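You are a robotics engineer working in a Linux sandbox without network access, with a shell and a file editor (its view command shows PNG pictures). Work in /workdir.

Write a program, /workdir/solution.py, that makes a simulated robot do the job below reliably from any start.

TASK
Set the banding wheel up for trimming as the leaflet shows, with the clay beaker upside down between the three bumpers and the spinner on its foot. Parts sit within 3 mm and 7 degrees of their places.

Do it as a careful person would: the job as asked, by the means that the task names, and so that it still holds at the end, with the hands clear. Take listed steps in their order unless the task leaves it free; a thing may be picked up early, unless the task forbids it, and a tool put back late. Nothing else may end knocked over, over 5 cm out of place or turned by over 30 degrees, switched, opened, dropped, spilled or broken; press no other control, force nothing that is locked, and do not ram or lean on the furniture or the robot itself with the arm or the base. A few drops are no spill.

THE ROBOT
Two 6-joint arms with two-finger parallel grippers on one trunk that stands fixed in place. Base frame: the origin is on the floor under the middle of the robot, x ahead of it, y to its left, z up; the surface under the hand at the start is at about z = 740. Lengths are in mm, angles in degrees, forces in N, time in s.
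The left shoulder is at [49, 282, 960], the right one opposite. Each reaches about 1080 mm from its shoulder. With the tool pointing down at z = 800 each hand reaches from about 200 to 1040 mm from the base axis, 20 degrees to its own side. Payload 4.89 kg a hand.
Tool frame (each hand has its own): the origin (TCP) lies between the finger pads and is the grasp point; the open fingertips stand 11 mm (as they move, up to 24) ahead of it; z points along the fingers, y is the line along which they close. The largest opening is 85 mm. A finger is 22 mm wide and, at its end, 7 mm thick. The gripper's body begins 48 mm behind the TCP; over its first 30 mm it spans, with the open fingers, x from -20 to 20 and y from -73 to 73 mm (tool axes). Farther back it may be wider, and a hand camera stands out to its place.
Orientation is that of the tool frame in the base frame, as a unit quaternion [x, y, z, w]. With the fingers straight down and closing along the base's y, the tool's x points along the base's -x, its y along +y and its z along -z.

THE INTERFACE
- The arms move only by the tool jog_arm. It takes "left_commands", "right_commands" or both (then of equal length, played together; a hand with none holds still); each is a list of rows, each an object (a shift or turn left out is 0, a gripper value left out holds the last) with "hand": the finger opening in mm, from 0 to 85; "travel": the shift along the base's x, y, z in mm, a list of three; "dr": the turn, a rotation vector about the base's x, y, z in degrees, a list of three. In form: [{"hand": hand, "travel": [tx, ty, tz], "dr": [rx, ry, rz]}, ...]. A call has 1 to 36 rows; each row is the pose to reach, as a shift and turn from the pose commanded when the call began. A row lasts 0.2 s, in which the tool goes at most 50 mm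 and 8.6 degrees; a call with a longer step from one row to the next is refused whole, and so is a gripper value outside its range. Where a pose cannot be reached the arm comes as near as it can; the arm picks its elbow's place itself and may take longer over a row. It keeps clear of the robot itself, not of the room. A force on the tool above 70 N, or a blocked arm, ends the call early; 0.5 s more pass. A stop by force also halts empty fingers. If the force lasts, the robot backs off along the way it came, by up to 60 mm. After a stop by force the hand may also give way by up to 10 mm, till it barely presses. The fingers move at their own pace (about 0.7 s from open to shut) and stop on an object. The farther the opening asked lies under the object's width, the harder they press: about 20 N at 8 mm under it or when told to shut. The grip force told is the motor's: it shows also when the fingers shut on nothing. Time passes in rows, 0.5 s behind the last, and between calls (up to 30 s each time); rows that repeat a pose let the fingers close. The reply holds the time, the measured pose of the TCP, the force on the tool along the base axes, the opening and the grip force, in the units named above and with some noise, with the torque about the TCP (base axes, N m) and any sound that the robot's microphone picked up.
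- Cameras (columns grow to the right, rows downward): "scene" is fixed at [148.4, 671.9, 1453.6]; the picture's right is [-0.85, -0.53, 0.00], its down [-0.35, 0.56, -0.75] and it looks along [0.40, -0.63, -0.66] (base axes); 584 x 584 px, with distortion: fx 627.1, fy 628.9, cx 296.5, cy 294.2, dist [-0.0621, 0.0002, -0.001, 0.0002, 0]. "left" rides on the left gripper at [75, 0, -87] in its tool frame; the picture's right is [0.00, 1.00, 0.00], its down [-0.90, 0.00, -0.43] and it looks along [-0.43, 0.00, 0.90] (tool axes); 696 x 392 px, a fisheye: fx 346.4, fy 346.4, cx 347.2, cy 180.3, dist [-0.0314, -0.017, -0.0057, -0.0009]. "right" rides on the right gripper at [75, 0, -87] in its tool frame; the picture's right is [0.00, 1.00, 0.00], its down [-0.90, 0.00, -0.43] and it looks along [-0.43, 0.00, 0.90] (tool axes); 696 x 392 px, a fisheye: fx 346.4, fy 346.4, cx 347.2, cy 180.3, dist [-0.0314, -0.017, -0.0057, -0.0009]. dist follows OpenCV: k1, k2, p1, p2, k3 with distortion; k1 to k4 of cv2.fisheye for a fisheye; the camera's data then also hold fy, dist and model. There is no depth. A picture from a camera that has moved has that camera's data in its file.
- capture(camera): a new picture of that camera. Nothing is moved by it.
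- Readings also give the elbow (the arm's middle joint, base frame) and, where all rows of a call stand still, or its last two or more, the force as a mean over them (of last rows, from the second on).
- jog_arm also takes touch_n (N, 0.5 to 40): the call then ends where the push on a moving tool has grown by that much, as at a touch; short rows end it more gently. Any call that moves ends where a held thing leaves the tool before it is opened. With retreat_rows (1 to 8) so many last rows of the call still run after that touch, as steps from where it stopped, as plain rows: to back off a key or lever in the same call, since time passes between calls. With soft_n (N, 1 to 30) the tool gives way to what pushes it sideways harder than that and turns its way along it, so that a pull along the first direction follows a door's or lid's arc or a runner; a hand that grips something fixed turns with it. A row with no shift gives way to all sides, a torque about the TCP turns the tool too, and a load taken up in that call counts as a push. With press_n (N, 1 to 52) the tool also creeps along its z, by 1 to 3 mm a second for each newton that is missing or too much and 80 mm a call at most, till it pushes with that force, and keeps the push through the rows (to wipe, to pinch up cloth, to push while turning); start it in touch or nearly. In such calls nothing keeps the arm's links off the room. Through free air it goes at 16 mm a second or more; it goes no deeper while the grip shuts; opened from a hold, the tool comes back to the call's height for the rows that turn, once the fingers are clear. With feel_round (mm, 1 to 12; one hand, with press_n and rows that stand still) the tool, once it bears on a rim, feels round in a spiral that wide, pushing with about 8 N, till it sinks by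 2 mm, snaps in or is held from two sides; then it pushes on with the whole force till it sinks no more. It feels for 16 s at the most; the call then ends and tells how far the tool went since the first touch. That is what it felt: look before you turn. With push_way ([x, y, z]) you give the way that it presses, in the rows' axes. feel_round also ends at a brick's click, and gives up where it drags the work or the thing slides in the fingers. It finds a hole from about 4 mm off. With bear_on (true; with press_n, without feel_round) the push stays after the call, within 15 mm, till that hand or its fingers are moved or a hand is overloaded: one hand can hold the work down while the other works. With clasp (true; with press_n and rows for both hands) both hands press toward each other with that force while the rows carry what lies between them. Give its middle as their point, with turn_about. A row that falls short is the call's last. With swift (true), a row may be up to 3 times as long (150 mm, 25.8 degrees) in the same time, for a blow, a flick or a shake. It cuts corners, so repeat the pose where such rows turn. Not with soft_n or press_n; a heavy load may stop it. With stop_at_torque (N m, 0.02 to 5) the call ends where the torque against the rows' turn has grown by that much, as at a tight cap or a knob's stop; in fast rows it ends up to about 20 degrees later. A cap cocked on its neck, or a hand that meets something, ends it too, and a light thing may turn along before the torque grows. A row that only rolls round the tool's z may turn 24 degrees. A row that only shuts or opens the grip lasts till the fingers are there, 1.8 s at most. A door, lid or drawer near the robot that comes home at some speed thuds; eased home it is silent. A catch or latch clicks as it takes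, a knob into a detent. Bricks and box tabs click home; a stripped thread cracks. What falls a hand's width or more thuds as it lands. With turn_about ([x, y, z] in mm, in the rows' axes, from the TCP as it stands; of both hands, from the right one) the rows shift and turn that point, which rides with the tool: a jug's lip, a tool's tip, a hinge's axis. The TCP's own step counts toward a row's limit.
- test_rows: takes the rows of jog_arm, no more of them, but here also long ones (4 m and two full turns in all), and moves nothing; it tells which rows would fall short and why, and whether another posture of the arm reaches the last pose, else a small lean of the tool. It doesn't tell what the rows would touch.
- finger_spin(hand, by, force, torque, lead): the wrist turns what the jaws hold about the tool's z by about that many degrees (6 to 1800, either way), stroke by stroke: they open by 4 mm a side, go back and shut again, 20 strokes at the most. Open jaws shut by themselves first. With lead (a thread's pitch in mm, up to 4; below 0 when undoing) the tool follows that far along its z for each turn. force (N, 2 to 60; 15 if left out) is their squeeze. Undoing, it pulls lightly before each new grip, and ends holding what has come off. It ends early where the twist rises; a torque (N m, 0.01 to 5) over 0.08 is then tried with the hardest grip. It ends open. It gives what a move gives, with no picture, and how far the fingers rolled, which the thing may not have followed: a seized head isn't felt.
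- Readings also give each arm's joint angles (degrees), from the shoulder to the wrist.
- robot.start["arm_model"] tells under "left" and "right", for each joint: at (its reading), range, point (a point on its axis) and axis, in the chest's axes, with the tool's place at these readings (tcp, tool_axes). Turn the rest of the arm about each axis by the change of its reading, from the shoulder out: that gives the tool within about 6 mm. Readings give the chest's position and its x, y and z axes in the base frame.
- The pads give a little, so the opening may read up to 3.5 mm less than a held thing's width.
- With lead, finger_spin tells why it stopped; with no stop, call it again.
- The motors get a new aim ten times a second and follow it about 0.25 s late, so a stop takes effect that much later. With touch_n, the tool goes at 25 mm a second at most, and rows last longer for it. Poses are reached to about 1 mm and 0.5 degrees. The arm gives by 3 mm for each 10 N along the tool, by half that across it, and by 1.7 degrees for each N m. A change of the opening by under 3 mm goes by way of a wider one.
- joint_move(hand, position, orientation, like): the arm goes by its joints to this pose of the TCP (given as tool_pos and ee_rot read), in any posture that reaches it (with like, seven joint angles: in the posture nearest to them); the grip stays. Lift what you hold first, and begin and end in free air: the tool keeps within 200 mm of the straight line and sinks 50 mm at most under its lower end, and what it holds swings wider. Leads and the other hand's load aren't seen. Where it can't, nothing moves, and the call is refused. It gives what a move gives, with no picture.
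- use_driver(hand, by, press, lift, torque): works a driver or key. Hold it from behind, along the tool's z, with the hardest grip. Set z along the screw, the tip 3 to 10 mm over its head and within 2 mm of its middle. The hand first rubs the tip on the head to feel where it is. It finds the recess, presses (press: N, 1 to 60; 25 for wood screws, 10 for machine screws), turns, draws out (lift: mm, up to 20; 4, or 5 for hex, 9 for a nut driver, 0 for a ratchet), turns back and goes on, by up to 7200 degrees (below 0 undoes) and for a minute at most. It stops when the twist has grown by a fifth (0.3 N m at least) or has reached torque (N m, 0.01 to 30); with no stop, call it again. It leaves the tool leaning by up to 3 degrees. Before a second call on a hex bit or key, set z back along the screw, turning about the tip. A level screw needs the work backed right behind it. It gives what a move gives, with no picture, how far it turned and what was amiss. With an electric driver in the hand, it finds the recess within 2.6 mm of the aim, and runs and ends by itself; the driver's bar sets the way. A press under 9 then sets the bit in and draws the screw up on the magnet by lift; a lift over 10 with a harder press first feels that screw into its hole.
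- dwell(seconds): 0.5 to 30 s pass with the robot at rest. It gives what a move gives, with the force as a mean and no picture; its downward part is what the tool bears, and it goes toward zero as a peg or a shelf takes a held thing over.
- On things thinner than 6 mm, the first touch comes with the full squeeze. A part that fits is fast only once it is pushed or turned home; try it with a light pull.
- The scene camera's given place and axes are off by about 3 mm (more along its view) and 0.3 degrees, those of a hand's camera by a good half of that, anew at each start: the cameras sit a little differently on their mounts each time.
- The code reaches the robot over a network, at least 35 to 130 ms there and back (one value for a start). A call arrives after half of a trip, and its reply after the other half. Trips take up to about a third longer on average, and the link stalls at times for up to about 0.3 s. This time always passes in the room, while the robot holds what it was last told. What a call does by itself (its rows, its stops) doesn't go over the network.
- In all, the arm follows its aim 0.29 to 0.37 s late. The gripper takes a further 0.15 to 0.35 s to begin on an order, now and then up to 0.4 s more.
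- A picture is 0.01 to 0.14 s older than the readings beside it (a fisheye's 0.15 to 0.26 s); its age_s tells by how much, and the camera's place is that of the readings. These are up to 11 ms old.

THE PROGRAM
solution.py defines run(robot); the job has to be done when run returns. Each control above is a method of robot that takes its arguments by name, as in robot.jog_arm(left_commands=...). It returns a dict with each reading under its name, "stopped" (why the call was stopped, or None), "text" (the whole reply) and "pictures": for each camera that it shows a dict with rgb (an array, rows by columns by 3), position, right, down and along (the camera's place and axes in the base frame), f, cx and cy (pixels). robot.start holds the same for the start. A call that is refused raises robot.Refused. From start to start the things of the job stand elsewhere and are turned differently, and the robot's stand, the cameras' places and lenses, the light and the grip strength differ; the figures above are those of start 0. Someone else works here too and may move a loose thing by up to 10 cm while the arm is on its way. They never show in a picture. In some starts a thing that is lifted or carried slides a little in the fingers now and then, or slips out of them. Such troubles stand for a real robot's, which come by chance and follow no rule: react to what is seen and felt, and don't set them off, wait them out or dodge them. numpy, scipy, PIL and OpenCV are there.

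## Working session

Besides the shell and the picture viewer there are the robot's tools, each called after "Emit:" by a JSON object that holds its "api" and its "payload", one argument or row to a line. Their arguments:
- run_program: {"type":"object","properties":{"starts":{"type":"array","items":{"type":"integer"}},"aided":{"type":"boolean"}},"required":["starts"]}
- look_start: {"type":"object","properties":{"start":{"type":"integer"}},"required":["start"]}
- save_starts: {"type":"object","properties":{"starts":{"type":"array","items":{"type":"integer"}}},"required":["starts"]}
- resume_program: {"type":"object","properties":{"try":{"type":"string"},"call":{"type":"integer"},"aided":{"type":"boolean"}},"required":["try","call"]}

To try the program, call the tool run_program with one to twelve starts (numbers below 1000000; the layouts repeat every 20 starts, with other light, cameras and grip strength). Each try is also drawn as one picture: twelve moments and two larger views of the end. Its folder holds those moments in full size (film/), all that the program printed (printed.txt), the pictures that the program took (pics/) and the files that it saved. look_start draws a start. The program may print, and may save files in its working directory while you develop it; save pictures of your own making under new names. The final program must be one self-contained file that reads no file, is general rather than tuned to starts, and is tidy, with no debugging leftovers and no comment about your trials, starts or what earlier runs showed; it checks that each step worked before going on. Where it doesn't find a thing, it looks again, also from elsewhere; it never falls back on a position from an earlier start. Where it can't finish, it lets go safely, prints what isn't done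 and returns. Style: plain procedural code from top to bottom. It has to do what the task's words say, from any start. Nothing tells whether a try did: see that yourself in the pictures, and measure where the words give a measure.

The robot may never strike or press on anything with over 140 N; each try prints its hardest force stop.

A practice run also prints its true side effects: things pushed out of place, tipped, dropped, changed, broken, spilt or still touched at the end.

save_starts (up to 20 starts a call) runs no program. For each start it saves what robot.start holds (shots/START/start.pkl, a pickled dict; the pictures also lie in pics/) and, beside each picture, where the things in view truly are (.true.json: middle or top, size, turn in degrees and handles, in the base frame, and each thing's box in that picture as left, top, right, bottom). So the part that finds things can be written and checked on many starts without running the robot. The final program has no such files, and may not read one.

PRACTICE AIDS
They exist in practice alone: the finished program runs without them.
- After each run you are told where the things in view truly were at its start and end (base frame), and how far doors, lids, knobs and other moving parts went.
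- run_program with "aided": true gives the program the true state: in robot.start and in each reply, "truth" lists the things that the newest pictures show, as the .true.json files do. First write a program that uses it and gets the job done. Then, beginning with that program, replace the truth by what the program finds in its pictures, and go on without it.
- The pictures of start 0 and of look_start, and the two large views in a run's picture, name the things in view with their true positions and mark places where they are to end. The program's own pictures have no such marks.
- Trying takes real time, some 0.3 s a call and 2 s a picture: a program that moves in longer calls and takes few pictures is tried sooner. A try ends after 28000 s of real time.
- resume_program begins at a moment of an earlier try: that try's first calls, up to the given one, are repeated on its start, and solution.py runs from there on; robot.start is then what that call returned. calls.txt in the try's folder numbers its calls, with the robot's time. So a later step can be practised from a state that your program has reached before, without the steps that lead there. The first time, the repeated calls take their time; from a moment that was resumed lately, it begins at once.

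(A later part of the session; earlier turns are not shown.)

```bash
cd /workdir && cat src/e_looking.py src/f_handling.py
```

```text
# ---------------------------------------------------------------- keeping track of the parts

def but(job, part):
    return [other for other in job["parts"] if other is not part]


def screens(job, part):
    """The parts near this one that may hide some of it."""
    centre = middle(part["name"], part["pose"])
    return [(other["name"], other["pose"]) for other in but(job, part) if other["score"] > 0 and
            flat_distance(centre, other["pose"][:3, 3]) < RADIUS[part["name"]] + RADIUS[other["name"]] + 50]


def sweep(job, columns, rows):
    """Pictures of the whole table, from a grid of places; the first sweep also calibrates the cameras."""
    views = []
    for hand in sorted(SIDE, key=lambda hand: hand != job["hand"]):
        shots = []
        for y, xs in zip(columns, (rows, rows[::-1])):
            for x in xs:
                goal = tool_at((x, y * SIDE[hand] - 45, LOOKOUT))
                if job["maps"]:
                    travel(job, hand, goal, WIDE_OPEN)
                else:
                    move(job, hand, [goal], WIDE_OPEN, step=48)
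                shots.append(snapshot(job, hand))
        move(job, hand, [tool_at((430, 520 * SIDE[hand], LOOKOUT))], step=48, rest=0)
        job["hand"] = None
        if hand not in job["white"]:
            calibrate(job, hand, shots)
        views += [make_view(*shot, job["mount"][hand]) for shot in shots]
    return views


def calibrate(job, hand, shots):
    picture = job["robot"].start["pictures"][hand]
    camera = np.eye(4)
    camera[:3] = np.array([picture[key] for key in ("right", "down", "along", "position")]).T
    given = inverse(tool_of({"state": job["robot"].start}, hand)) @ camera
    views = [make_view(*shot, given) for shot in shots]
    job["mount"][hand], share = fit_mount(views, given)
    job["white"][hand] = np.median([view["white"] for view in views], 0)
    if share < 0.5:
        raise RuntimeError(f"the {hand} camera does not show its fingers where they should be")


def survey(job):
    """Find the parts and map the table, with a second sweep from other places if some are missing."""
    move(job, "left", [tool_at((430, 520, LOOKOUT))], WIDE_OPEN, step=48, rest=0)
    job["hand"] = "right"
    views = sweep(job, (135, 400), (380, 590, 790))
    parts, maps = take_stock(views)
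    set_maps(job, maps)
    job["parts"] = parts
    if len(parts) < sum(COUNT.values()):
        fresh = sweep(job, (50, 280), (330, 520, 740))
        job["parts"] = max(take_stock(fresh)[0], take_stock(views + fresh)[0], parts, key=len)
    for name, wanted in COUNT.items():
        missing = wanted - sum(part["name"] == name for part in job["parts"])
        job["parts"] += [{"name": name, "pose": upright((600, 0), TABLE), "score": 0.0} for _ in range(missing)]
    for part in job["parts"]:
        part["done"] = part["name"] == "stand"


def set_maps(job, maps):
    job["maps"] = maps
    for key in ("tall", "board"):
        outside = ndimage.distance_transform_edt(~maps[key]) if maps[key].any() else 1000
        maps["from " + key] = MAP_CELL * (outside - ndimage.distance_transform_edt(maps[key]))


def hand_for(job, point):
    return min(SIDE, key=lambda hand: flat_distance(point, SHOULDER[hand]) - 60 * (hand == job["hand"]))


def look_at(job, hand, point, height, yaws):
    """Pictures of a place from this high above it, one for each roll of the wrist."""
    views = []
    for yaw in yaws:
        way = heading(bearing_of(hand, point) + yaw)
        position = point + (75 - 0.33 * height) * way + (height - 87) * UP
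        excess = max(0, flat_distance(position, SHOULDER[hand]) - 850, 50 - on_map(job["maps"]["from tall"], position))
        position = position - min(excess, 120) * heading(bearing_of(hand, point))
        travel(job, hand, tool_at(position, bearing_of(hand, point) + yaw), WIDE_OPEN)
        views.append(look(job, hand))
    return views


def spot(job, part, views, centre, radius):
    """Look for a loose part in these pictures, on the table or on the wheel; returns whether it is there."""
    name, known = part["name"], [other for other in but(job, part) if other["score"] > 0]
    area = disc(centre, radius) & ~near(job["maps"]["tall"], 4)
    found = find_parts(views, name, 1, usual_levels(name), area & free_of(known))
    wheel = [other for other in known if other["done"]]
    if name in SLENDER + SQUAT and not any(score > SURE for _, score in found):
        area &= free_of([other for other in known if other["name"] == name])
        for base in wheel:
            if base["name"] in FLOORS and (area & ~free_of([base])).any():
                level = base["pose"][2, 3] + FLOORS[base["name"]]
                found += find_parts(views, name, 1, [level], area & ~free_of([base]),
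                                    [(other["name"], other["pose"]) for other in wheel])
    found = [entry for entry in found if entry[1] > FOUND]
    if found:
        part["pose"], part["score"] = max(found, key=lambda entry: entry[1])
    return bool(found)


def search(job, part):
    """Find a part anew: close by, then round its last place, then on the whole table."""
    centre = middle(part["name"], part["pose"]) * (1, 1, 0) + TABLE * UP
    hand = hand_for(job, centre)
    part["score"] = 0.0
    if not spot(job, part, look_at(job, hand, centre, 330, (-50, 0, 50)), centre, 190):
        for columns, rows in (((135, 400), (380, 590, 790)), ((50, 280), (330, 520, 740))):
            if spot(job, part, sweep(job, columns, rows), centre, 2000):
                break
        else:
            raise RuntimeError(f"the {part['name']} is nowhere to be seen")


def inspect(job, part):
    """Make sure how a part rests, from close by and from two sides."""
    for _ in range(2):
        if part["score"] == 0:
            search(job, part)
        centre = middle(part["name"], part["pose"])
        views = look_at(job, hand_for(job, centre), centre, 190 + RADIUS[part["name"]], (-45, 45))
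        if spot(job, part, views, centre, 25):
            return
        part["score"] = 0.0
    raise RuntimeError(f"the {part['name']} cannot be made out from close by")


def confirm(job, part, view, reach):
    """Bring a part's pose up to date from a picture; returns whether it is still about where it was."""
    pose, score = settle([view], part["name"], part["pose"], reach, screens(job, part))
    if score > FOUND:
        part["pose"], part["score"] = pose, score
    return score > FOUND
# ---------------------------------------------------------------- picking up

# How a part is gripped from above: (width between the pads, opening, fingertips above its foot).
GRIP = {"pan": (43, 62, 11), "bearing": (32, 50, 3), "head": (53.5, 63, 20), "pin": (12, 30, 12),
        "bat": (59.5, 77, 1), "post": (14, 32, 12), "bumper": (28, 46, 3), "beaker": (56, 76, 42),
        "spinner": (31, 48, 5.5)}
# Parts gripped off their middle: (distance from the axis, its angle to the closing line's normal, yaws).
OFF_CENTRE = {"head": (12, 0, (0, 120, 240)), "bat": (47.7, 90, range(0, 360, 15))}


def with_corner_at(point, yaw, pitch, width):
    """The tool pose in which the lowest edge of the shut fingertips lies at this point."""
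    tool = tool_at(point, yaw, pitch)
    return shifted(tool, -tool[:3, :3] @ (11 * np.sign(pitch), 0, fingertip(width)))


def grasps(part, tipping):
    """Tool poses in which a part may be gripped as it rests; with tipping, so that it can be stood up."""
    name, pose = part["name"], part["pose"]
    width, _, rise = GRIP[name]
    foot, options = pose[:3, 3], []
    if name in OFF_CENTRE:
        distance, angle, yaws = OFF_CENTRE[name]
        for yaw in yaws:
            point = foot + distance * heading(yaw_of(pose) + yaw) + rise * UP
            options += [with_corner_at(point, yaw_of(pose) + yaw + angle + flip, 0, width) for flip in (0, 180)]
    elif tilt_of(pose) < 10:
        for yaw in range(0, 360, 15):
            for pitch in (0,) if name == "pan" else (0, -20):
                point = foot + rise * UP - 4 * np.sign(pitch) * heading(yaw)
                options.append(with_corner_at(point, yaw, pitch, width))
    else:
        footward = np.degrees(np.arctan2(-pose[1, 2], -pose[0, 2]))
        if name in SLENDER and tipping:
            for yaw, pitch in ((footward, 35), (footward + 180, -55)):
                point = apply(pose, (0, 0, 3 + 22 * np.cos(np.radians(pitch))))
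                options.append(with_corner_at((*point[:2], lowest(name, pose) + 1.5), yaw, pitch, width))
        else:
            point = apply(pose, (0, 0, 16)) if name in SLENDER else middle(name, pose)
            for z in (max(point[2] - 6, lowest(name, pose) + 1.5), point[2] - 0.2):
                options += [with_corner_at((*point[:2], z), footward + flip, 0, width) for flip in (0, 180)]
            options = options[:2] if name in SLENDER else options
    return options


def rated_grasps(job, part, tipping, parts):
    """(cost, hand, number in the list of grasps), the best first."""
    opening = GRIP[part["name"]][1]
    rated = []
    for hand in SIDE:
        detour = 0.03 * max(0, -SIDE[hand] * part["pose"][1, 3]) + 4 * (hand != job["hand"])
        for number, tool in enumerate(grasps(part, tipping)):
            rated.append((awkwardness(job, hand, tool, opening, parts) + detour, hand, number))
    return sorted(entry for entry in rated if entry[0] < np.inf)


def align(job, hand, goal, point, tolerance):
    """Shift the tool until a point of it lies, seen from above, where it does in the goal pose."""
    for _ in range(4):
        tool = tool_of(job, hand)
        miss = apply(goal, point) - apply(tool, point)
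        if np.hypot(*miss[:2]) < tolerance and abs(miss[2]) < 1:
            break
        move(job, hand, [shifted(tool, miss)], rest=1)


def pick(job, part, tipping=False):
    """Grip a part and lift it clear."""
    name = part["name"]
    width, opening, _ = GRIP[name]
    options = rated_grasps(job, part, tipping, but(job, part))
    if not options or options[0][0] > HOPELESS:
        raise RuntimeError(f"there is no room to grip the {name}")
    _, hand, number = options[0]
    grasp = grasps(part, tipping)[number]
    top = 2 * middle(name, part["pose"])[2] - lowest(name, part["pose"])
    lift = (top + 18 - apply(grasp, gripper_points(opening))[:, 2].min()) * UP
    travel(job, hand, shifted(grasp, lift), opening)
    for reach in (9, 3):
        if not confirm(job, part, look(job, hand), reach):
            part["score"] = 0.0
            raise RuntimeError(f"the {name} is not where it was")
        grasp = min(grasps(part, tipping), key=lambda tool: np.linalg.norm((tool - grasp) * (100, 100, 100, 1)))
        if flat_distance(grasp[:3, 3], tool_of(job, hand)[:3, 3]) < 2:
            break
        move(job, hand, [shifted(grasp, lift)])
    if move(job, hand, [grasp], step=5, touch=6) and tool_of(job, hand)[2, 3] > grasp[2, 3] + 2.5:
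        part["score"] = 0.0
        raise RuntimeError(f"the fingers met something on their way down to the {name}")
    if confirm(job, part, look(job, hand), 2):
        grasp = min(grasps(part, tipping), key=lambda tool: np.linalg.norm((tool - grasp) * (100, 100, 100, 1)))
    align(job, hand, grasp, (0, 0, 20), 0.6)
    set_fingers(job, hand, width - 8 if name == "beaker" else 0)
    if not width - 4 < gap_of(job, hand) < width + 3:
        part["score"] = 0.0
        raise RuntimeError(f"the fingers did not close on the {name}")
    held = inverse(tool_of(job, hand)) @ part["pose"]
    if name not in OFF_CENTRE:
        held = shifted(held, (0, -middle(name, held)[1], 0))
    job["hold"] = {"hand": hand, "part": part, "pose": held, "gap": gap_of(job, hand)}
    move(job, hand, [shifted(tool_of(job, hand), 24 * UP)], step=8, rest=0)
    track(job, look(job, hand))


def track(job, view):
    """Bring the held part's pose in the fingers up to date from a picture."""
    hold, tool = job["hold"], view["tool"]
    part, axes = hold["part"], view["tool"][:3, :3]
    name, pose = part["name"], tool @ hold["pose"]
    spin = 1 if name in HOLES else 0
    kept, kept_score = fit_pose([view], name, pose, (0.5, 0.5, 0.1, 0.3, 0.5, spin), axes=axes)
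    tried = []
    for pitch in range(-24, 25, 6):
        turned = tool @ pose_at((0, 0, 18), (0, pitch, 0)) @ pose_at((0, 0, -18)) @ hold["pose"]
        tried.append(best_of([view], name, slid(turned, 9, 1, axes.T[[0, 2]] * ((0.5,), (1,)))))
    loose, loose_score = fit_pose([view], name, max(tried, key=lambda entry: entry[1])[0], (1, 0.5, 2, 1, 4, 2 * spin), axes=axes)
    part["pose"], part["score"] = (loose, loose_score) if loose_score > kept_score + 0.1 else (kept, kept_score)
    hold["pose"] = inverse(tool) @ part["pose"]


# ---------------------------------------------------------------- putting down

def best_seat(job, seats):
    """Of these poses for the held part, the one that suits the hand best."""
    hold = job["hold"]
    opening = GRIP[hold["part"]["name"]][1]
    costs = [awkwardness(job, hold["hand"], seat @ inverse(hold["pose"]), opening, but(job, hold["part"])) for seat in seats]
    return seats[int(np.argmin(costs))], min(costs)


def open_spots(job, part, hand, margin):
    """Places on the bare table with this much room round the part, the nearest to it first."""
    name = part["name"]
    stand = next(other for other in job["parts"] if other["name"] == "stand")
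    area = ~near(~job["maps"]["bare"] | ~free_of(but(job, part)), RADIUS[name] + margin)
    area &= ~disc(stand["pose"][:3, 3], RADIUS["pan"] + RADIUS[name] + 55) & (job["maps"]["from tall"] > RADIUS[name] + 60)
    area &= disc(SHOULDER[hand], 800) & ~disc(SHOULDER[hand], 300) & (MAP_X[:, None] > 300)
    places = table_grid(TABLE)[::10, ::10][area[::10, ::10]]
    return places[np.linalg.norm(places - part["pose"][:3, 3], axis=1).argsort()]


def let_go(job):
    """Open the fingers and draw them straight up."""
    hold, job["hold"] = job["hold"], None
    hand, part = hold["hand"], hold["part"]
    tool = tool_of(job, hand)
    part["pose"] = tool @ hold["pose"]
    set_fingers(job, hand, GRIP[part["name"]][1])
    move(job, hand, [shifted(tool, 20 * UP)], step=7, rest=0)
    move(job, hand, [shifted(tool, 55 * UP)], opening=GRIP[part["name"]][1])


def set_down(job, lying=False):
    """Put the held part on a free spot of the table: upright, or lying crosswise to the arm."""
    hold = job["hold"]
    hand, part = hold["hand"], hold["part"]
    name, options = part["name"], []
    for margin in (70, 45, 25) if lying else (40, 20):
        for place in open_spots(job, part, hand, margin)[::3][:8]:
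            if lying:
                seats = [pose_at(place + RADIUS[name] * UP, 90 * heading(bearing_of(hand, place) + flip)) for flip in (0, 180)]
                seats = [pose for seat in seats for pose in spun(seat, range(0, 360, 5))]
                seats = [seat for seat in seats if tilt_of(seat @ inverse(hold["pose"])) > 177]
            else:
                seats = [upright(place, TABLE, yaw) for yaw in range(0, 360, 20)]
            options.append(best_seat(job, seats))
    if not options:
        raise RuntimeError(f"there is no free spot for the {name}")
    seat, _ = min(options, key=lambda entry: round(entry[1] / 4))
    travel(job, hand, shifted(seat @ inverse(hold["pose"]), 25 * UP))
    track(job, look(job, hand))
    tool = seat @ inverse(hold["pose"])
    move(job, hand, [shifted(tool, 10 * UP)], rest=1)
    if not move(job, hand, [shifted(tool, -9 * UP)], step=1.5, touch=2.5):
        raise RuntimeError(f"the {name} did not reach the table")
    let_go(job)
    part["pose"] = seat
    if not confirm(job, part, look(job, hand), 5):
        inspect(job, part)


def make_ready(job, part):
    """See to it that a part is found and stands upright."""
    for _ in range(4):
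        if part["score"] < (SURE if tilt_of(part["pose"]) > 10 else FOUND):
            inspect(job, part)
        if tilt_of(part["pose"]) < 10:
            return
        options = rated_grasps(job, part, True, but(job, part))
        tipping = part["name"] not in SLENDER or bool(options and options[0][0] < 32)
        pick(job, part, tipping)
        set_down(job, lying=not tipping)
    raise RuntimeError(f"the {part['name']} does not stay upright")


# ---------------------------------------------------------------- building up the wheel

# Where a part goes: (its base, distance from the base's axis, first angle, height of its foot, depth of the fit).
SEATS = {"pan": ("stand", 0, 0, 20, 63), "bearing": ("stand", 0, 0, 50, 33), "head": ("stand", 0, 0, 62, 21),
         "pin": ("head", PIN_CIRCLE, 0, 23, 9), "bat": ("head", 0, 0, 32, 16),
         "post": ("bat", POST_CIRCLE, 60, 1, 9), "bumper": ("bat", POST_CIRCLE, 60, 24, 20),
         "beaker": ("bat", 0, 0, 10, 34), "spinner": ("beaker", 0, 0, 62, 4)}
BULKY = ("pan", "head", "bat")


def mounted(job, name):
    return [part for part in job["parts"] if part["name"] == name and part["done"]]


def free_seats(job, name):
    """The poses that a part of this kind may take on the wheel."""
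    base, distance, angle, height, _ = SEATS[name]
    base_pose = mounted(job, base)[0]["pose"]
    seats = []
    for third in THIRDS if distance else (0,):
        foot = apply(base_pose, distance * heading(angle + third) + height * UP)
        if all(flat_distance(foot, other["pose"][:3, 3]) > 20 for other in mounted(job, name)):
            yaws = THIRDS if name == "bat" else range(0, 360, 15)
            seats += [upright(foot, foot[2], yaw_of(base_pose) + yaw) for yaw in yaws]
    return seats


def nearest(poses, pose):
    return min(poses, key=lambda other: np.linalg.norm((other - pose) * (20, 20, 20, 1)))


def insert(job):
    """Bring the held part into its seat; it is let go only once it has sunk in."""
    hold = job["hold"]
    hand, part = hold["hand"], hold["part"]
    name = part["name"]
    base, depth = mounted(job, SEATS[name][0])[0], SEATS[name][4]
    seat, _ = best_seat(job, free_seats(job, name))
    travel(job, hand, shifted(seat, (depth + 16) * UP) @ inverse(hold["pose"]))
    for attempt in range(5):
        view = look(job, hand)
        track(job, view)
        if name not in BULKY and not confirm(job, base, view, 3):
            raise RuntimeError(f"the {base['name']} is not where it was")
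        seat = nearest(free_seats(job, name), seat)
        aim = shifted(seat, 0.7 * (attempt > 1) * heading(120 * attempt)) @ inverse(hold["pose"])
        move(job, hand, [shifted(aim, (depth + 3) * UP)], step=8)
        align(job, hand, shifted(aim, (depth + 3) * UP), hold["pose"][:3, 3], 0.25)
        for force in (4, 10):
            tool = tool_of(job, hand)
            above = (tool @ hold["pose"])[2, 3] - seat[2, 3]
            touched = move(job, hand, [shifted(tool, -(above + 4) * UP)], step=2.5, touch=force)
            above = (tool_of(job, hand) @ hold["pose"])[2, 3] - seat[2, 3]
            if above < 1.5 or above > depth - 0.8:
                break
        if touched and above < 1.5:
            let_go(job)
            part["pose"] = seat
            return
        move(job, hand, [shifted(tool_of(job, hand), (depth + 16 - above) * UP)], step=8)
    raise RuntimeError(f"the {name} does not go into its seat")


def fit_part(job, name):
    """One step of the leaflet: fetch a part of this kind, seat it and see that it sits there."""
    loose = [part for part in job["parts"] if part["name"] == name and not part["done"]]
    base = mounted(job, SEATS[name][0])[0]
    part = min(loose, key=lambda part: (part["score"] == 0, hand_for(job, part["pose"][:3, 3]) != job["hand"],
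                                        flat_distance(part["pose"][:3, 3], base["pose"][:3, 3])))
    make_ready(job, part)
    if name == "pan":
        clear_round_stand(job)
    if name in BULKY or base["score"] == 0:
        centre = middle(base["name"], base["pose"])
        view = look_at(job, hand_for(job, part["pose"][:3, 3]), centre, 200, (0,))[0]
        if not confirm(job, base, view, 6):
            inspect(job, base)
    pick(job, part)
    insert(job)
    seat = part["pose"]
    view = look(job, job["hand"])
    if not confirm(job, part, view, 3) or flat_distance(part["pose"][:3, 3], seat[:3, 3]) > 3:
        part["score"] = 0.0
        raise RuntimeError(f"the {name} does not show in its seat")
    part["done"] = True


def clear_round_stand(job):
    """Move away what would be under the pan, or out of the fingers' reach beside the wheel."""
    stand = mounted(job, "stand")[0]
    inspect(job, stand)
    wheel = [{"name": name, "pose": shifted(stand["pose"], rise * UP)} for name, rise in (("pan", 20), ("head", 62), ("bat", 100))]
    for part in job["parts"]:
        name = part["name"]
        if part["done"] or name == "pan" or part["score"] == 0:
            continue
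        make_ready(job, part)
        distance = flat_distance(part["pose"][:3, 3], stand["pose"][:3, 3])
        if distance > RADIUS["pan"] + RADIUS[name] + 70:
            continue
        later = wheel[:1] if name in ("bearing", "head") else wheel
        now, then = [rated_grasps(job, part, False, but(job, part) + more)[0][0] for more in ([], later)]
        if distance < RADIUS["pan"] + RADIUS[name] + 3 or then > max(now + 3, 20):
            pick(job, part)
            set_down(job)


def recover(job):
    """After a mishap: put down what is held, and lift the hand clear."""
    hand = job["hand"]
    if hand:
        tool = tool_of(job, hand)
        if not job["hold"] and gap_of(job, hand) < 25:
            set_fingers(job, hand, 30)
        move(job, hand, [shifted(tool, np.clip(TABLE + 200 - tool[2, 3], 1, 70) * UP)], step=12)
    if job["hold"]:
        set_down(job)


STEPS = ["pan", "bearing", "head"] + ["pin"] * 3 + ["bat"] + ["post"] * 3 + ["bumper"] * 3 + ["beaker", "spinner"]


def run(robot):
    job = {"robot": robot, "state": robot.start, "mount": {}, "white": {}, "maps": None, "parts": [],
           "hand": None, "hold": None}
    steps, setbacks = list(STEPS), 0
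    survey(job)
    while steps and setbacks < 6:
        try:
            if setbacks:
                recover(job)
            fit_part(job, steps[0])
            steps, setbacks = steps[1:], 0
        except (RuntimeError, robot.Refused) as trouble:
            print("Trying again:", trouble)
            setbacks += 1
    if steps:
        recover(job)
    park(job)
    print("Not done: " + ", ".join(steps) if steps else "The wheel is set up.")
```

```bash
cd /workdir && cat dev/data.py dev/find.py dev/findall.sh dev/show.py dev/tail.py dev/build.py dev/lib.py; ls runs; ls runs/012*; ls shots | head -30
```

```text
import sys, json, glob, os, time, pickle, numpy as np, cv2
from PIL import Image
from scipy.spatial.transform import Rotation
np.set_printoptions(suppress=True,linewidth=200,precision=2)
def module(files=None):
    g={}
    for f in sorted(glob.glob('/workdir/src/*.py')): exec(compile(open(f).read(),f,'exec'),g)
    return g
G=module()
globals().update({k:v for k,v in G.items() if not k.startswith('__')})
NAMES={'wheel stand':'stand','splash pan':'pan','thrust bearing':'bearing','banding wheel head':'head','wheel bat':'bat','bat pin':'pin','centring post':'post','rubber bumper':'bumper','clay beaker':'beaker','trimming spinner':'spinner'}
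NOM=pose_at((75.13,-0.03,-87.57),(-19.99,-20,88.37))
def loadpic(f):
    c=json.load(open(f[:-4]+'.json')); c['rgb']=np.array(Image.open(f).convert('RGB')); return c
def toolpose(p,q):
    T=np.eye(4); T[:3,:3]=Rotation.from_quat(q).as_matrix(); T[:3,3]=p; return T
def entries(run):
    log=json.load(open(run+'/log.json')) if os.path.exists(run+'/log.json') else [json.loads(l) for l in open(run+'/log.jsonl')]
    fs=[f for f in sorted(glob.glob(run+'/pics/*.png'),key=lambda f:int(os.path.basename(f).split('_')[0])) if not os.path.basename(f).startswith('000') and 'scene' not in f]
    for e,f in zip(log,fs): e['file']=f
    return log
def view_of(e,mount=None,white=None):
    pic=loadpic(e['file'])
    if mount is None: mount=np.array(e['mount']) if 'mount' in e else NOM
    if white is None and e.get('white') is not None: white=np.array(e['white'],np.float32)
    v=make_view(pic,toolpose(e['pos'],e['quat']),e['gap'],mount,white); v['e']=e; v['rgb']=pic['rgb']
    return v
def tpose(t):
    n=NAMES[t['name']]; c=np.array(t['centre'],float)
    if t['tilt']<10: return upright(c,round(c[2]-HEIGHT[n]/2+0.01) if abs(c[2]-HEIGHT[n]/2-740)>1 else 740,t['yaw']+90)
    return None
def draw(view,things,s=1,others=(),img=None,col=(255,0,255)):
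    im=cv2.resize(view['rgb'].astype(np.uint8),None,fx=s,fy=s,interpolation=cv2.INTER_CUBIC) if img is None else img
    for n,p in things:
        uv,_=in_picture(view,p,visible_edges(view,n,p,others))
        for u in uv[sample(view['clear'],uv)>0.99]:
            x,y=np.round((u+0.5)*s-0.5).astype(int)
            if 0<=y<im.shape[0]-1 and 0<=x<im.shape[1]-1: im[y:y+1+(s>2),x:x+1+(s>2)]=col
    return im
def crop(view,im,P,half,s):
    u=(project(view,np.array(P,float))+0.5)*s; h=int(half*s)
    im=np.pad(im,((h,h),(h,h),(0,0))); x,y=np.clip(u.astype(int),0,[im.shape[1]-2*h,im.shape[0]-2*h])
    return im[y:y+2*h,x:x+2*h][::-1,::-1]
def tile(ims,cols,f='/tmp/a.png'):
    h=max(i.shape[0] for i in ims)+2; w=max(i.shape[1] for i in ims)+2
    W=np.zeros((h*((len(ims)+cols-1)//cols),w*cols,3),np.uint8)
    for k,i in enumerate(ims): W[k//cols*h:k//cols*h+i.shape[0],k%cols*w:k%cols*w+i.shape[1]]=i
    Image.fromarray(W).save(f)
RUNS=sorted(glob.glob('/workdir/runs/009_*')+glob.glob('/workdir/runs/010_*'))

def survey_views(r):
    L=[e for e in entries(r) if e['tag']=='survey']; M={}
    for h in('left','right'): M[h]=fit_mount([view_of(e) for e in L if e['hand']==h],NOM)[0]
    return L,[view_of(e,M[e['hand']]) for e in L],M
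from data import *
cv2.setNumThreads(1)
k=int(sys.argv[1]); RS=sorted(glob.glob('/workdir/runs/'+sys.argv[2]+'*')) if len(sys.argv)>2 else RUNS
for r in RS[k::2]:
    L,V,M=survey_views(r)
    T={}
    for e in L:
        for t in e['truth']:
            if t['name'] in NAMES: T[NAMES[t['name']],tuple(t['centre'])]=t
    t0=time.time(); s=''; parts,maps=take_stock(V)
    for n in COUNT:
        s+=' '+n[:4]+':'; F=[q for q in parts if q['name']==n]
        for q in F:
            p=q['pose']
            d,t=min([(np.linalg.norm(middle(n,p)-c),t) for (m,c),t in T.items() if m==n],key=lambda x:x[0])
            ok=d<2.5 and abs(tilt_of(p)-t['tilt'])<8 and (n not in HOLES or abs(wrap(yaw_of(p)-t['yaw']-90,120))<2)
            s+=('%d'%(q['score']*100))+('' if ok else '(d%d t%d/%d)'%(d,tilt_of(p),t['tilt']))+','
        if len(F)<COUNT[n]: s+='MISSING'
    print(r[-7:],'%ds'%(time.time()-t0),s,flush=True)
    im=np.zeros(maps['bare'].shape+(3,),np.uint8); im[maps['bare']]=200; im[maps['board']]=(200,120,0); im[maps['tall']]=(200,0,0)
    for q in parts: im[disc(middle(q['name'],q['pose']),RADIUS[q['name']])]=(0,80,255)
    cv2.imwrite('/tmp/map_%s.png'%r.split('start')[1],cv2.resize(im[::-1,::-1,::-1],None,fx=.5,fy=.5,interpolation=cv2.INTER_AREA))
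cd /workdir/dev; export OMP_NUM_THREADS=1; rm -f /tmp/map_*.png; (python3 find.py 0 $1 > /tmp/f0.txt 2>&1 & python3 find.py 1 $1 > /tmp/f1.txt 2>&1; wait); cat /tmp/f0.txt /tmp/f1.txt
python3 -c "
from data import *
tile([np.array(Image.open(f)) for f in sorted(glob.glob('/tmp/map_*.png'),key=lambda f:int(f[9:-4]))],5)"
# usage: show.py RUN n[:name,name] ...  -> pictures with the program's next-known poses drawn in
from data import *
run='/workdir/runs/'+sys.argv[1]; L=entries(run); ims=[]
s=float(os.environ.get('S',1)); half=int(os.environ.get('H',0))
for a in sys.argv[2:]:
    n,_,names=a.partition(':'); n=int(n); e=L[n]; v=view_of(e); P=L[min(n+1,len(L)-1)]['parts'] if not os.environ.get('PRE') else e['parts']
    th=[(p[0],np.array(p[1])) for p in P]
    if 'held' in e: th[e['held']]=(th[e['held']][0],v['tool']@np.array((L[n+1] if n+1<len(L) and 'held' in L[n+1] and not os.environ.get('PRE') else e)['heldpose']))
    im=cv2.resize(v['rgb'],None,fx=s,fy=s,interpolation=cv2.INTER_CUBIC)
    for i,(nm,p) in enumerate(th):
        if nm in names.split(','): draw(v,[(nm,p)],s,[t for j,t in enumerate(th) if j!=i and flat_distance(t[1][:3,3],p[:3,3])<120],im)
    ims.append(crop(v,im,apply(v['tool'],(0,0,30)),half,s) if half else im[::-1,::-1])
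tile(ims,int(os.environ.get('C',2)))


# ======== development wrapper (not part of the final program)
import json as _json, time as _time, traceback as _tb, sys as _sys
cv2.setNumThreads(1)
_D={'log':[],'truth':None,'depth':0,'job':None}
_N={'wheel stand':'stand','splash pan':'pan','thrust bearing':'bearing','banding wheel head':'head','wheel bat':'bat','bat pin':'pin','centring post':'post','rubber bumper':'bumper','clay beaker':'beaker','trimming spinner':'spinner'}
_out=open('trace.txt','w')
def _p(*a):
    j=_D['job']; print('%6.1f'%(j['state']['clock'] if j else 0),' '*_D['depth'],*a,file=_out,flush=True)
def _r(x,n=1): return np.round(np.asarray(x,float),n).tolist()
def _err(part):
    T=[t for t in _D['truth'] or [] if _N.get(t['name'])==part['name']]
    m=middle(part['name'],part['pose']); s='%s@%s t%.0f s%.2f'%(part['name'],_r(m),tilt_of(part['pose']),part['score'])
    if T:
        t=min(T,key=lambda t:np.linalg.norm(m-t['centre'])); s+=' ERR%s T%s'%(_r(m-t['centre']),t['tilt'])
        if part['name'] in HOLES: s+=' dyaw%.1f'%wrap(yaw_of(part['pose'])-t['yaw']-90,120)
    return s
def snapshot(job,hand):
    r=job['robot'].capture(camera=hand); _D['truth']=r.get('truth'); st=job['state']
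    f=_sys._getframe(1); tag=f.f_code.co_name; tag='survey' if tag=='sweep' else f.f_back.f_code.co_name
    e=dict(tag=tag,hand=hand,pos=st[hand+'_tool_pos'],quat=st[hand+'_ee_rot'],gap=st[hand+'_finger_gap'],truth=r.get('truth'),clock=st['clock'],
           parts=[(p['name'],_r(p['pose'],5),p['score'],p.get('done')) for p in job['parts']])
    if job['hold']: e['held']=[i for i,p in enumerate(job['parts']) if p is job['hold']['part']][0]; e['heldpose']=_r(job['hold']['pose'],5)
    if hand in job['white']: e['mount']=_r(job['mount'][hand],6); e['white']=_r(job['white'][hand],2)
    _D['log'].append(e); _D['n']=len(_D['log'])-1
    with open('log.jsonl','a') as o: o.write(_json.dumps(e)+'\n')
    return r['pictures'][hand],tool_of(job,hand),gap_of(job,hand)
def _wrap(name,before=None,after=None):
    f=globals()[name]
    def g(*a,**k):
        if before: _p(name,before(*a,**k))
        _D['depth']+=1
        try: r=f(*a,**k)
        except Exception as e:
            if _D.get('exc') is not e: _D['exc']=e; _p('!!',name,repr(e))
            raise
        finally: _D['depth']-=1
        if after:
            s=after(r,*a,**k)
            if s: _p(name+':',s)
        return r
    globals()[name]=g
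def _mv(r,job,hand,goals,opening=None,step=42,rest=2,touch=None):
    st=job['state']
    if touch or st['stopped']:
        h=job['hold']; t=tool_of(job,hand)
        return 'touch=%s -> %s at %s foot %s F%s gap %s %s'%(touch,r,_r(t[:3,3]),_r((t@h['pose'])[:3,3],2) if h else '',st[hand+'_contact_force'],st[hand+'_finger_gap'],(st['stopped'] or '')[:60])
_wrap('move',None,_mv)
_wrap('travel',lambda job,hand,goal,opening=None:'%s %s roll %.0f lean %.0f'%(hand,_r(goal[:3,3],0),roll_of(hand,goal),180-tilt_of(goal)))
_wrap('fit_part',lambda job,name:'======== '+name+' cpu %.0f'%_time.process_time())
for _n in ('pick','inspect','search'): _wrap(_n,lambda job,part,*a:_err(part),lambda r,job,part,*a:_err(part))
for _n in ('set_down','insert','recover','let_go'): _wrap(_n,lambda *a,**k:str(k or ''))
_wrap('confirm',None,lambda r,job,part,view,reach:'#%d %s '%(_D['n'],r)+_err(part))
_wrap('spot',None,lambda r,job,part,*a:'#%d %s '%(_D['n'],r)+_err(part))
_wrap('track',None,lambda r,job,view:'#%d '%_D['n']+_err(job['hold']['part'])+' in hand %s axis %s gap %s'%(_r(job['hold']['pose'][:3,3],2),_r(np.degrees(job['hold']['pose'][:2,2])),gap_of(job,job['hold']['hand'])))
_wrap('align',None,lambda r,job,hand,goal,point,tol:str(_r(apply(goal,point)-apply(tool_of(job,hand),point),2))+' aim '+str(_r(apply(goal,point),2)))
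_wrap('rated_grasps',None,lambda r,job,part,*a:part['name']+' '+str([(round(float(c),1),h[0],n) for c,h,n in r[:2]]))
def _sv(job): _D['job']=job; return ''
_wrap('survey',_sv,lambda r,job:'\n'+'\n'.join('      '+_err(p) for p in job['parts']))
_run=run
def run(robot):
    try: _run(robot)
    except Exception:
        _p(_tb.format_exc()); print(_tb.format_exc()[-600:])
import glob,sys
s='\n\n'.join(open(f).read() for f in sorted(glob.glob('/workdir/src/*.py')))
if 'final' not in sys.argv:
    s+=open('/workdir/dev/tail.py').read()
    for a in sys.argv[1:]: s+='\n'+a+'\n'
compile(s,'solution.py','exec'); open('/workdir/solution.py','w').write(s); print(len(s.splitlines()),'lines')
import numpy as np, cv2, time
from scipy.spatial.transform import Rotation as Rot
DOWN=Rot.from_quat([0,1,0,0])
class St: pass
S=St()
def init(robot):
    S.robot=robot; S.last=robot.start
def pos(h): return np.array(S.last[h+'_tool_pos'],float)
def rot(h): return Rot.from_quat(S.last[h+'_ee_rot'])
def yawrot(a): return Rot.from_euler('z',a,degrees=True)*DOWN
def tip(g): return 11+np.sqrt(57.5**2-(g/2-5.5)**2)-44
def say(tag,h):
    r=S.last
    print(tag,r['clock'],r[h+'_tool_pos'],r[h+'_ee_rot'],'F',r[h+'_contact_force'],'M',r[h+'_moment'],'gap',r[h+'_finger_gap'],r[h+'_finger_force'],(r['stopped'] or '')[:70], [ (k,v) for k,v in r.items() if k not in S.robot.start and 'joints allow' not in k and 'stopped' not in k and not k.startswith({'left':'right','right':'left'}[h])])
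def go(h,p,r=None,hand=None,step=40,hold=2,**kw):
    r=rot(h) if r is None else r
    d=np.array(p,float)-pos(h); rv=np.degrees((r*rot(h).inv()).as_rotvec())
    n=max(1,int(np.ceil(max(np.linalg.norm(d)/step,np.linalg.norm(rv)/8))))
    rows=[]
    for i in list(range(1,n+1))+[n]*hold:
        row={'travel':[float(x) for x in d*i/n],'dr':[float(x) for x in rv*i/n]}
        if hand is not None: row['hand']=hand
        rows.append(row)
    S.last=S.robot.jog_arm(**{h+'_commands':rows},**kw)
    return S.last
def fine(h,p,r):
    for i in range(3):
        go(h,p,r)
        if np.linalg.norm(pos(h)-p)<0.25: break
def grip(h,g,n=6):
    S.last=S.robot.jog_arm(**{h+'_commands':[{'hand':g}]*n})
def snap(h):
    r=S.robot.capture(camera=h); S.last=dict(S.last,truth=r.get('truth')); return r['pictures'][h]
def truth(name): return [t for t in S.last['truth'] if name in t['name']]
def show(name): print('   ',[(t['centre'],t['yaw'],t['tilt']) for t in truth(name)],name)
import json
LOG=[]
def look_pose(cam,target,yaw=0):
    al=np.array(target,float)-cam; al/=np.linalg.norm(al)
    rt=Rot.from_euler('z',yaw,degrees=True).apply([0,1,0]); rt=rt-al*(rt@al); rt/=np.linalg.norm(rt)
    dn=np.cross(al,rt)
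    Ct=np.array([[0,1,0],[-0.903,0,-0.43],[-0.43,0,0.903]]).T
    R=Rot.from_matrix(np.array([rt,dn,al]).T@Ct.T)
    return np.array(cam,float)-R.apply([75,0,-87]),R
def shot(h,tag):
    p=snap(h)
    LOG.append(dict(tag=tag,hand=h,pos=S.last[h+'_tool_pos'],quat=S.last[h+'_ee_rot'],gap=S.last[h+'_finger_gap'],truth=S.last.get('truth'),joints=S.last[h+'_joint angles']))
    json.dump(LOG,open('log.json','w'))
def U(a): return np.array([np.cos(np.radians(a)),np.sin(np.radians(a)),0])
def at(p,z): return np.array([p[0],p[1],z],float)
002_start4
003_start4
004_start4
005_start2
006_start4
007_start4
008_start4
009_start2
009_start5
009_start7
009_start8
010_start0
010_start14
010_start15
010_start16
010_start17
010_start18
010_start19
010_start3
010_start6
010_start9
011_start4
012_start0
012_start4
013_start4
runs/012_start0:
calls.txt
film
film.png
log.jsonl
pics
printed.txt
solution.py
trace.txt

runs/012_start4:
calls.txt
film
film.png
log.jsonl
pics
printed.txt
solution.py
trace.txt
0
1
10
11
12
13
14
15
16
17
18
19
2
3
4
5
6
7
8
9
```

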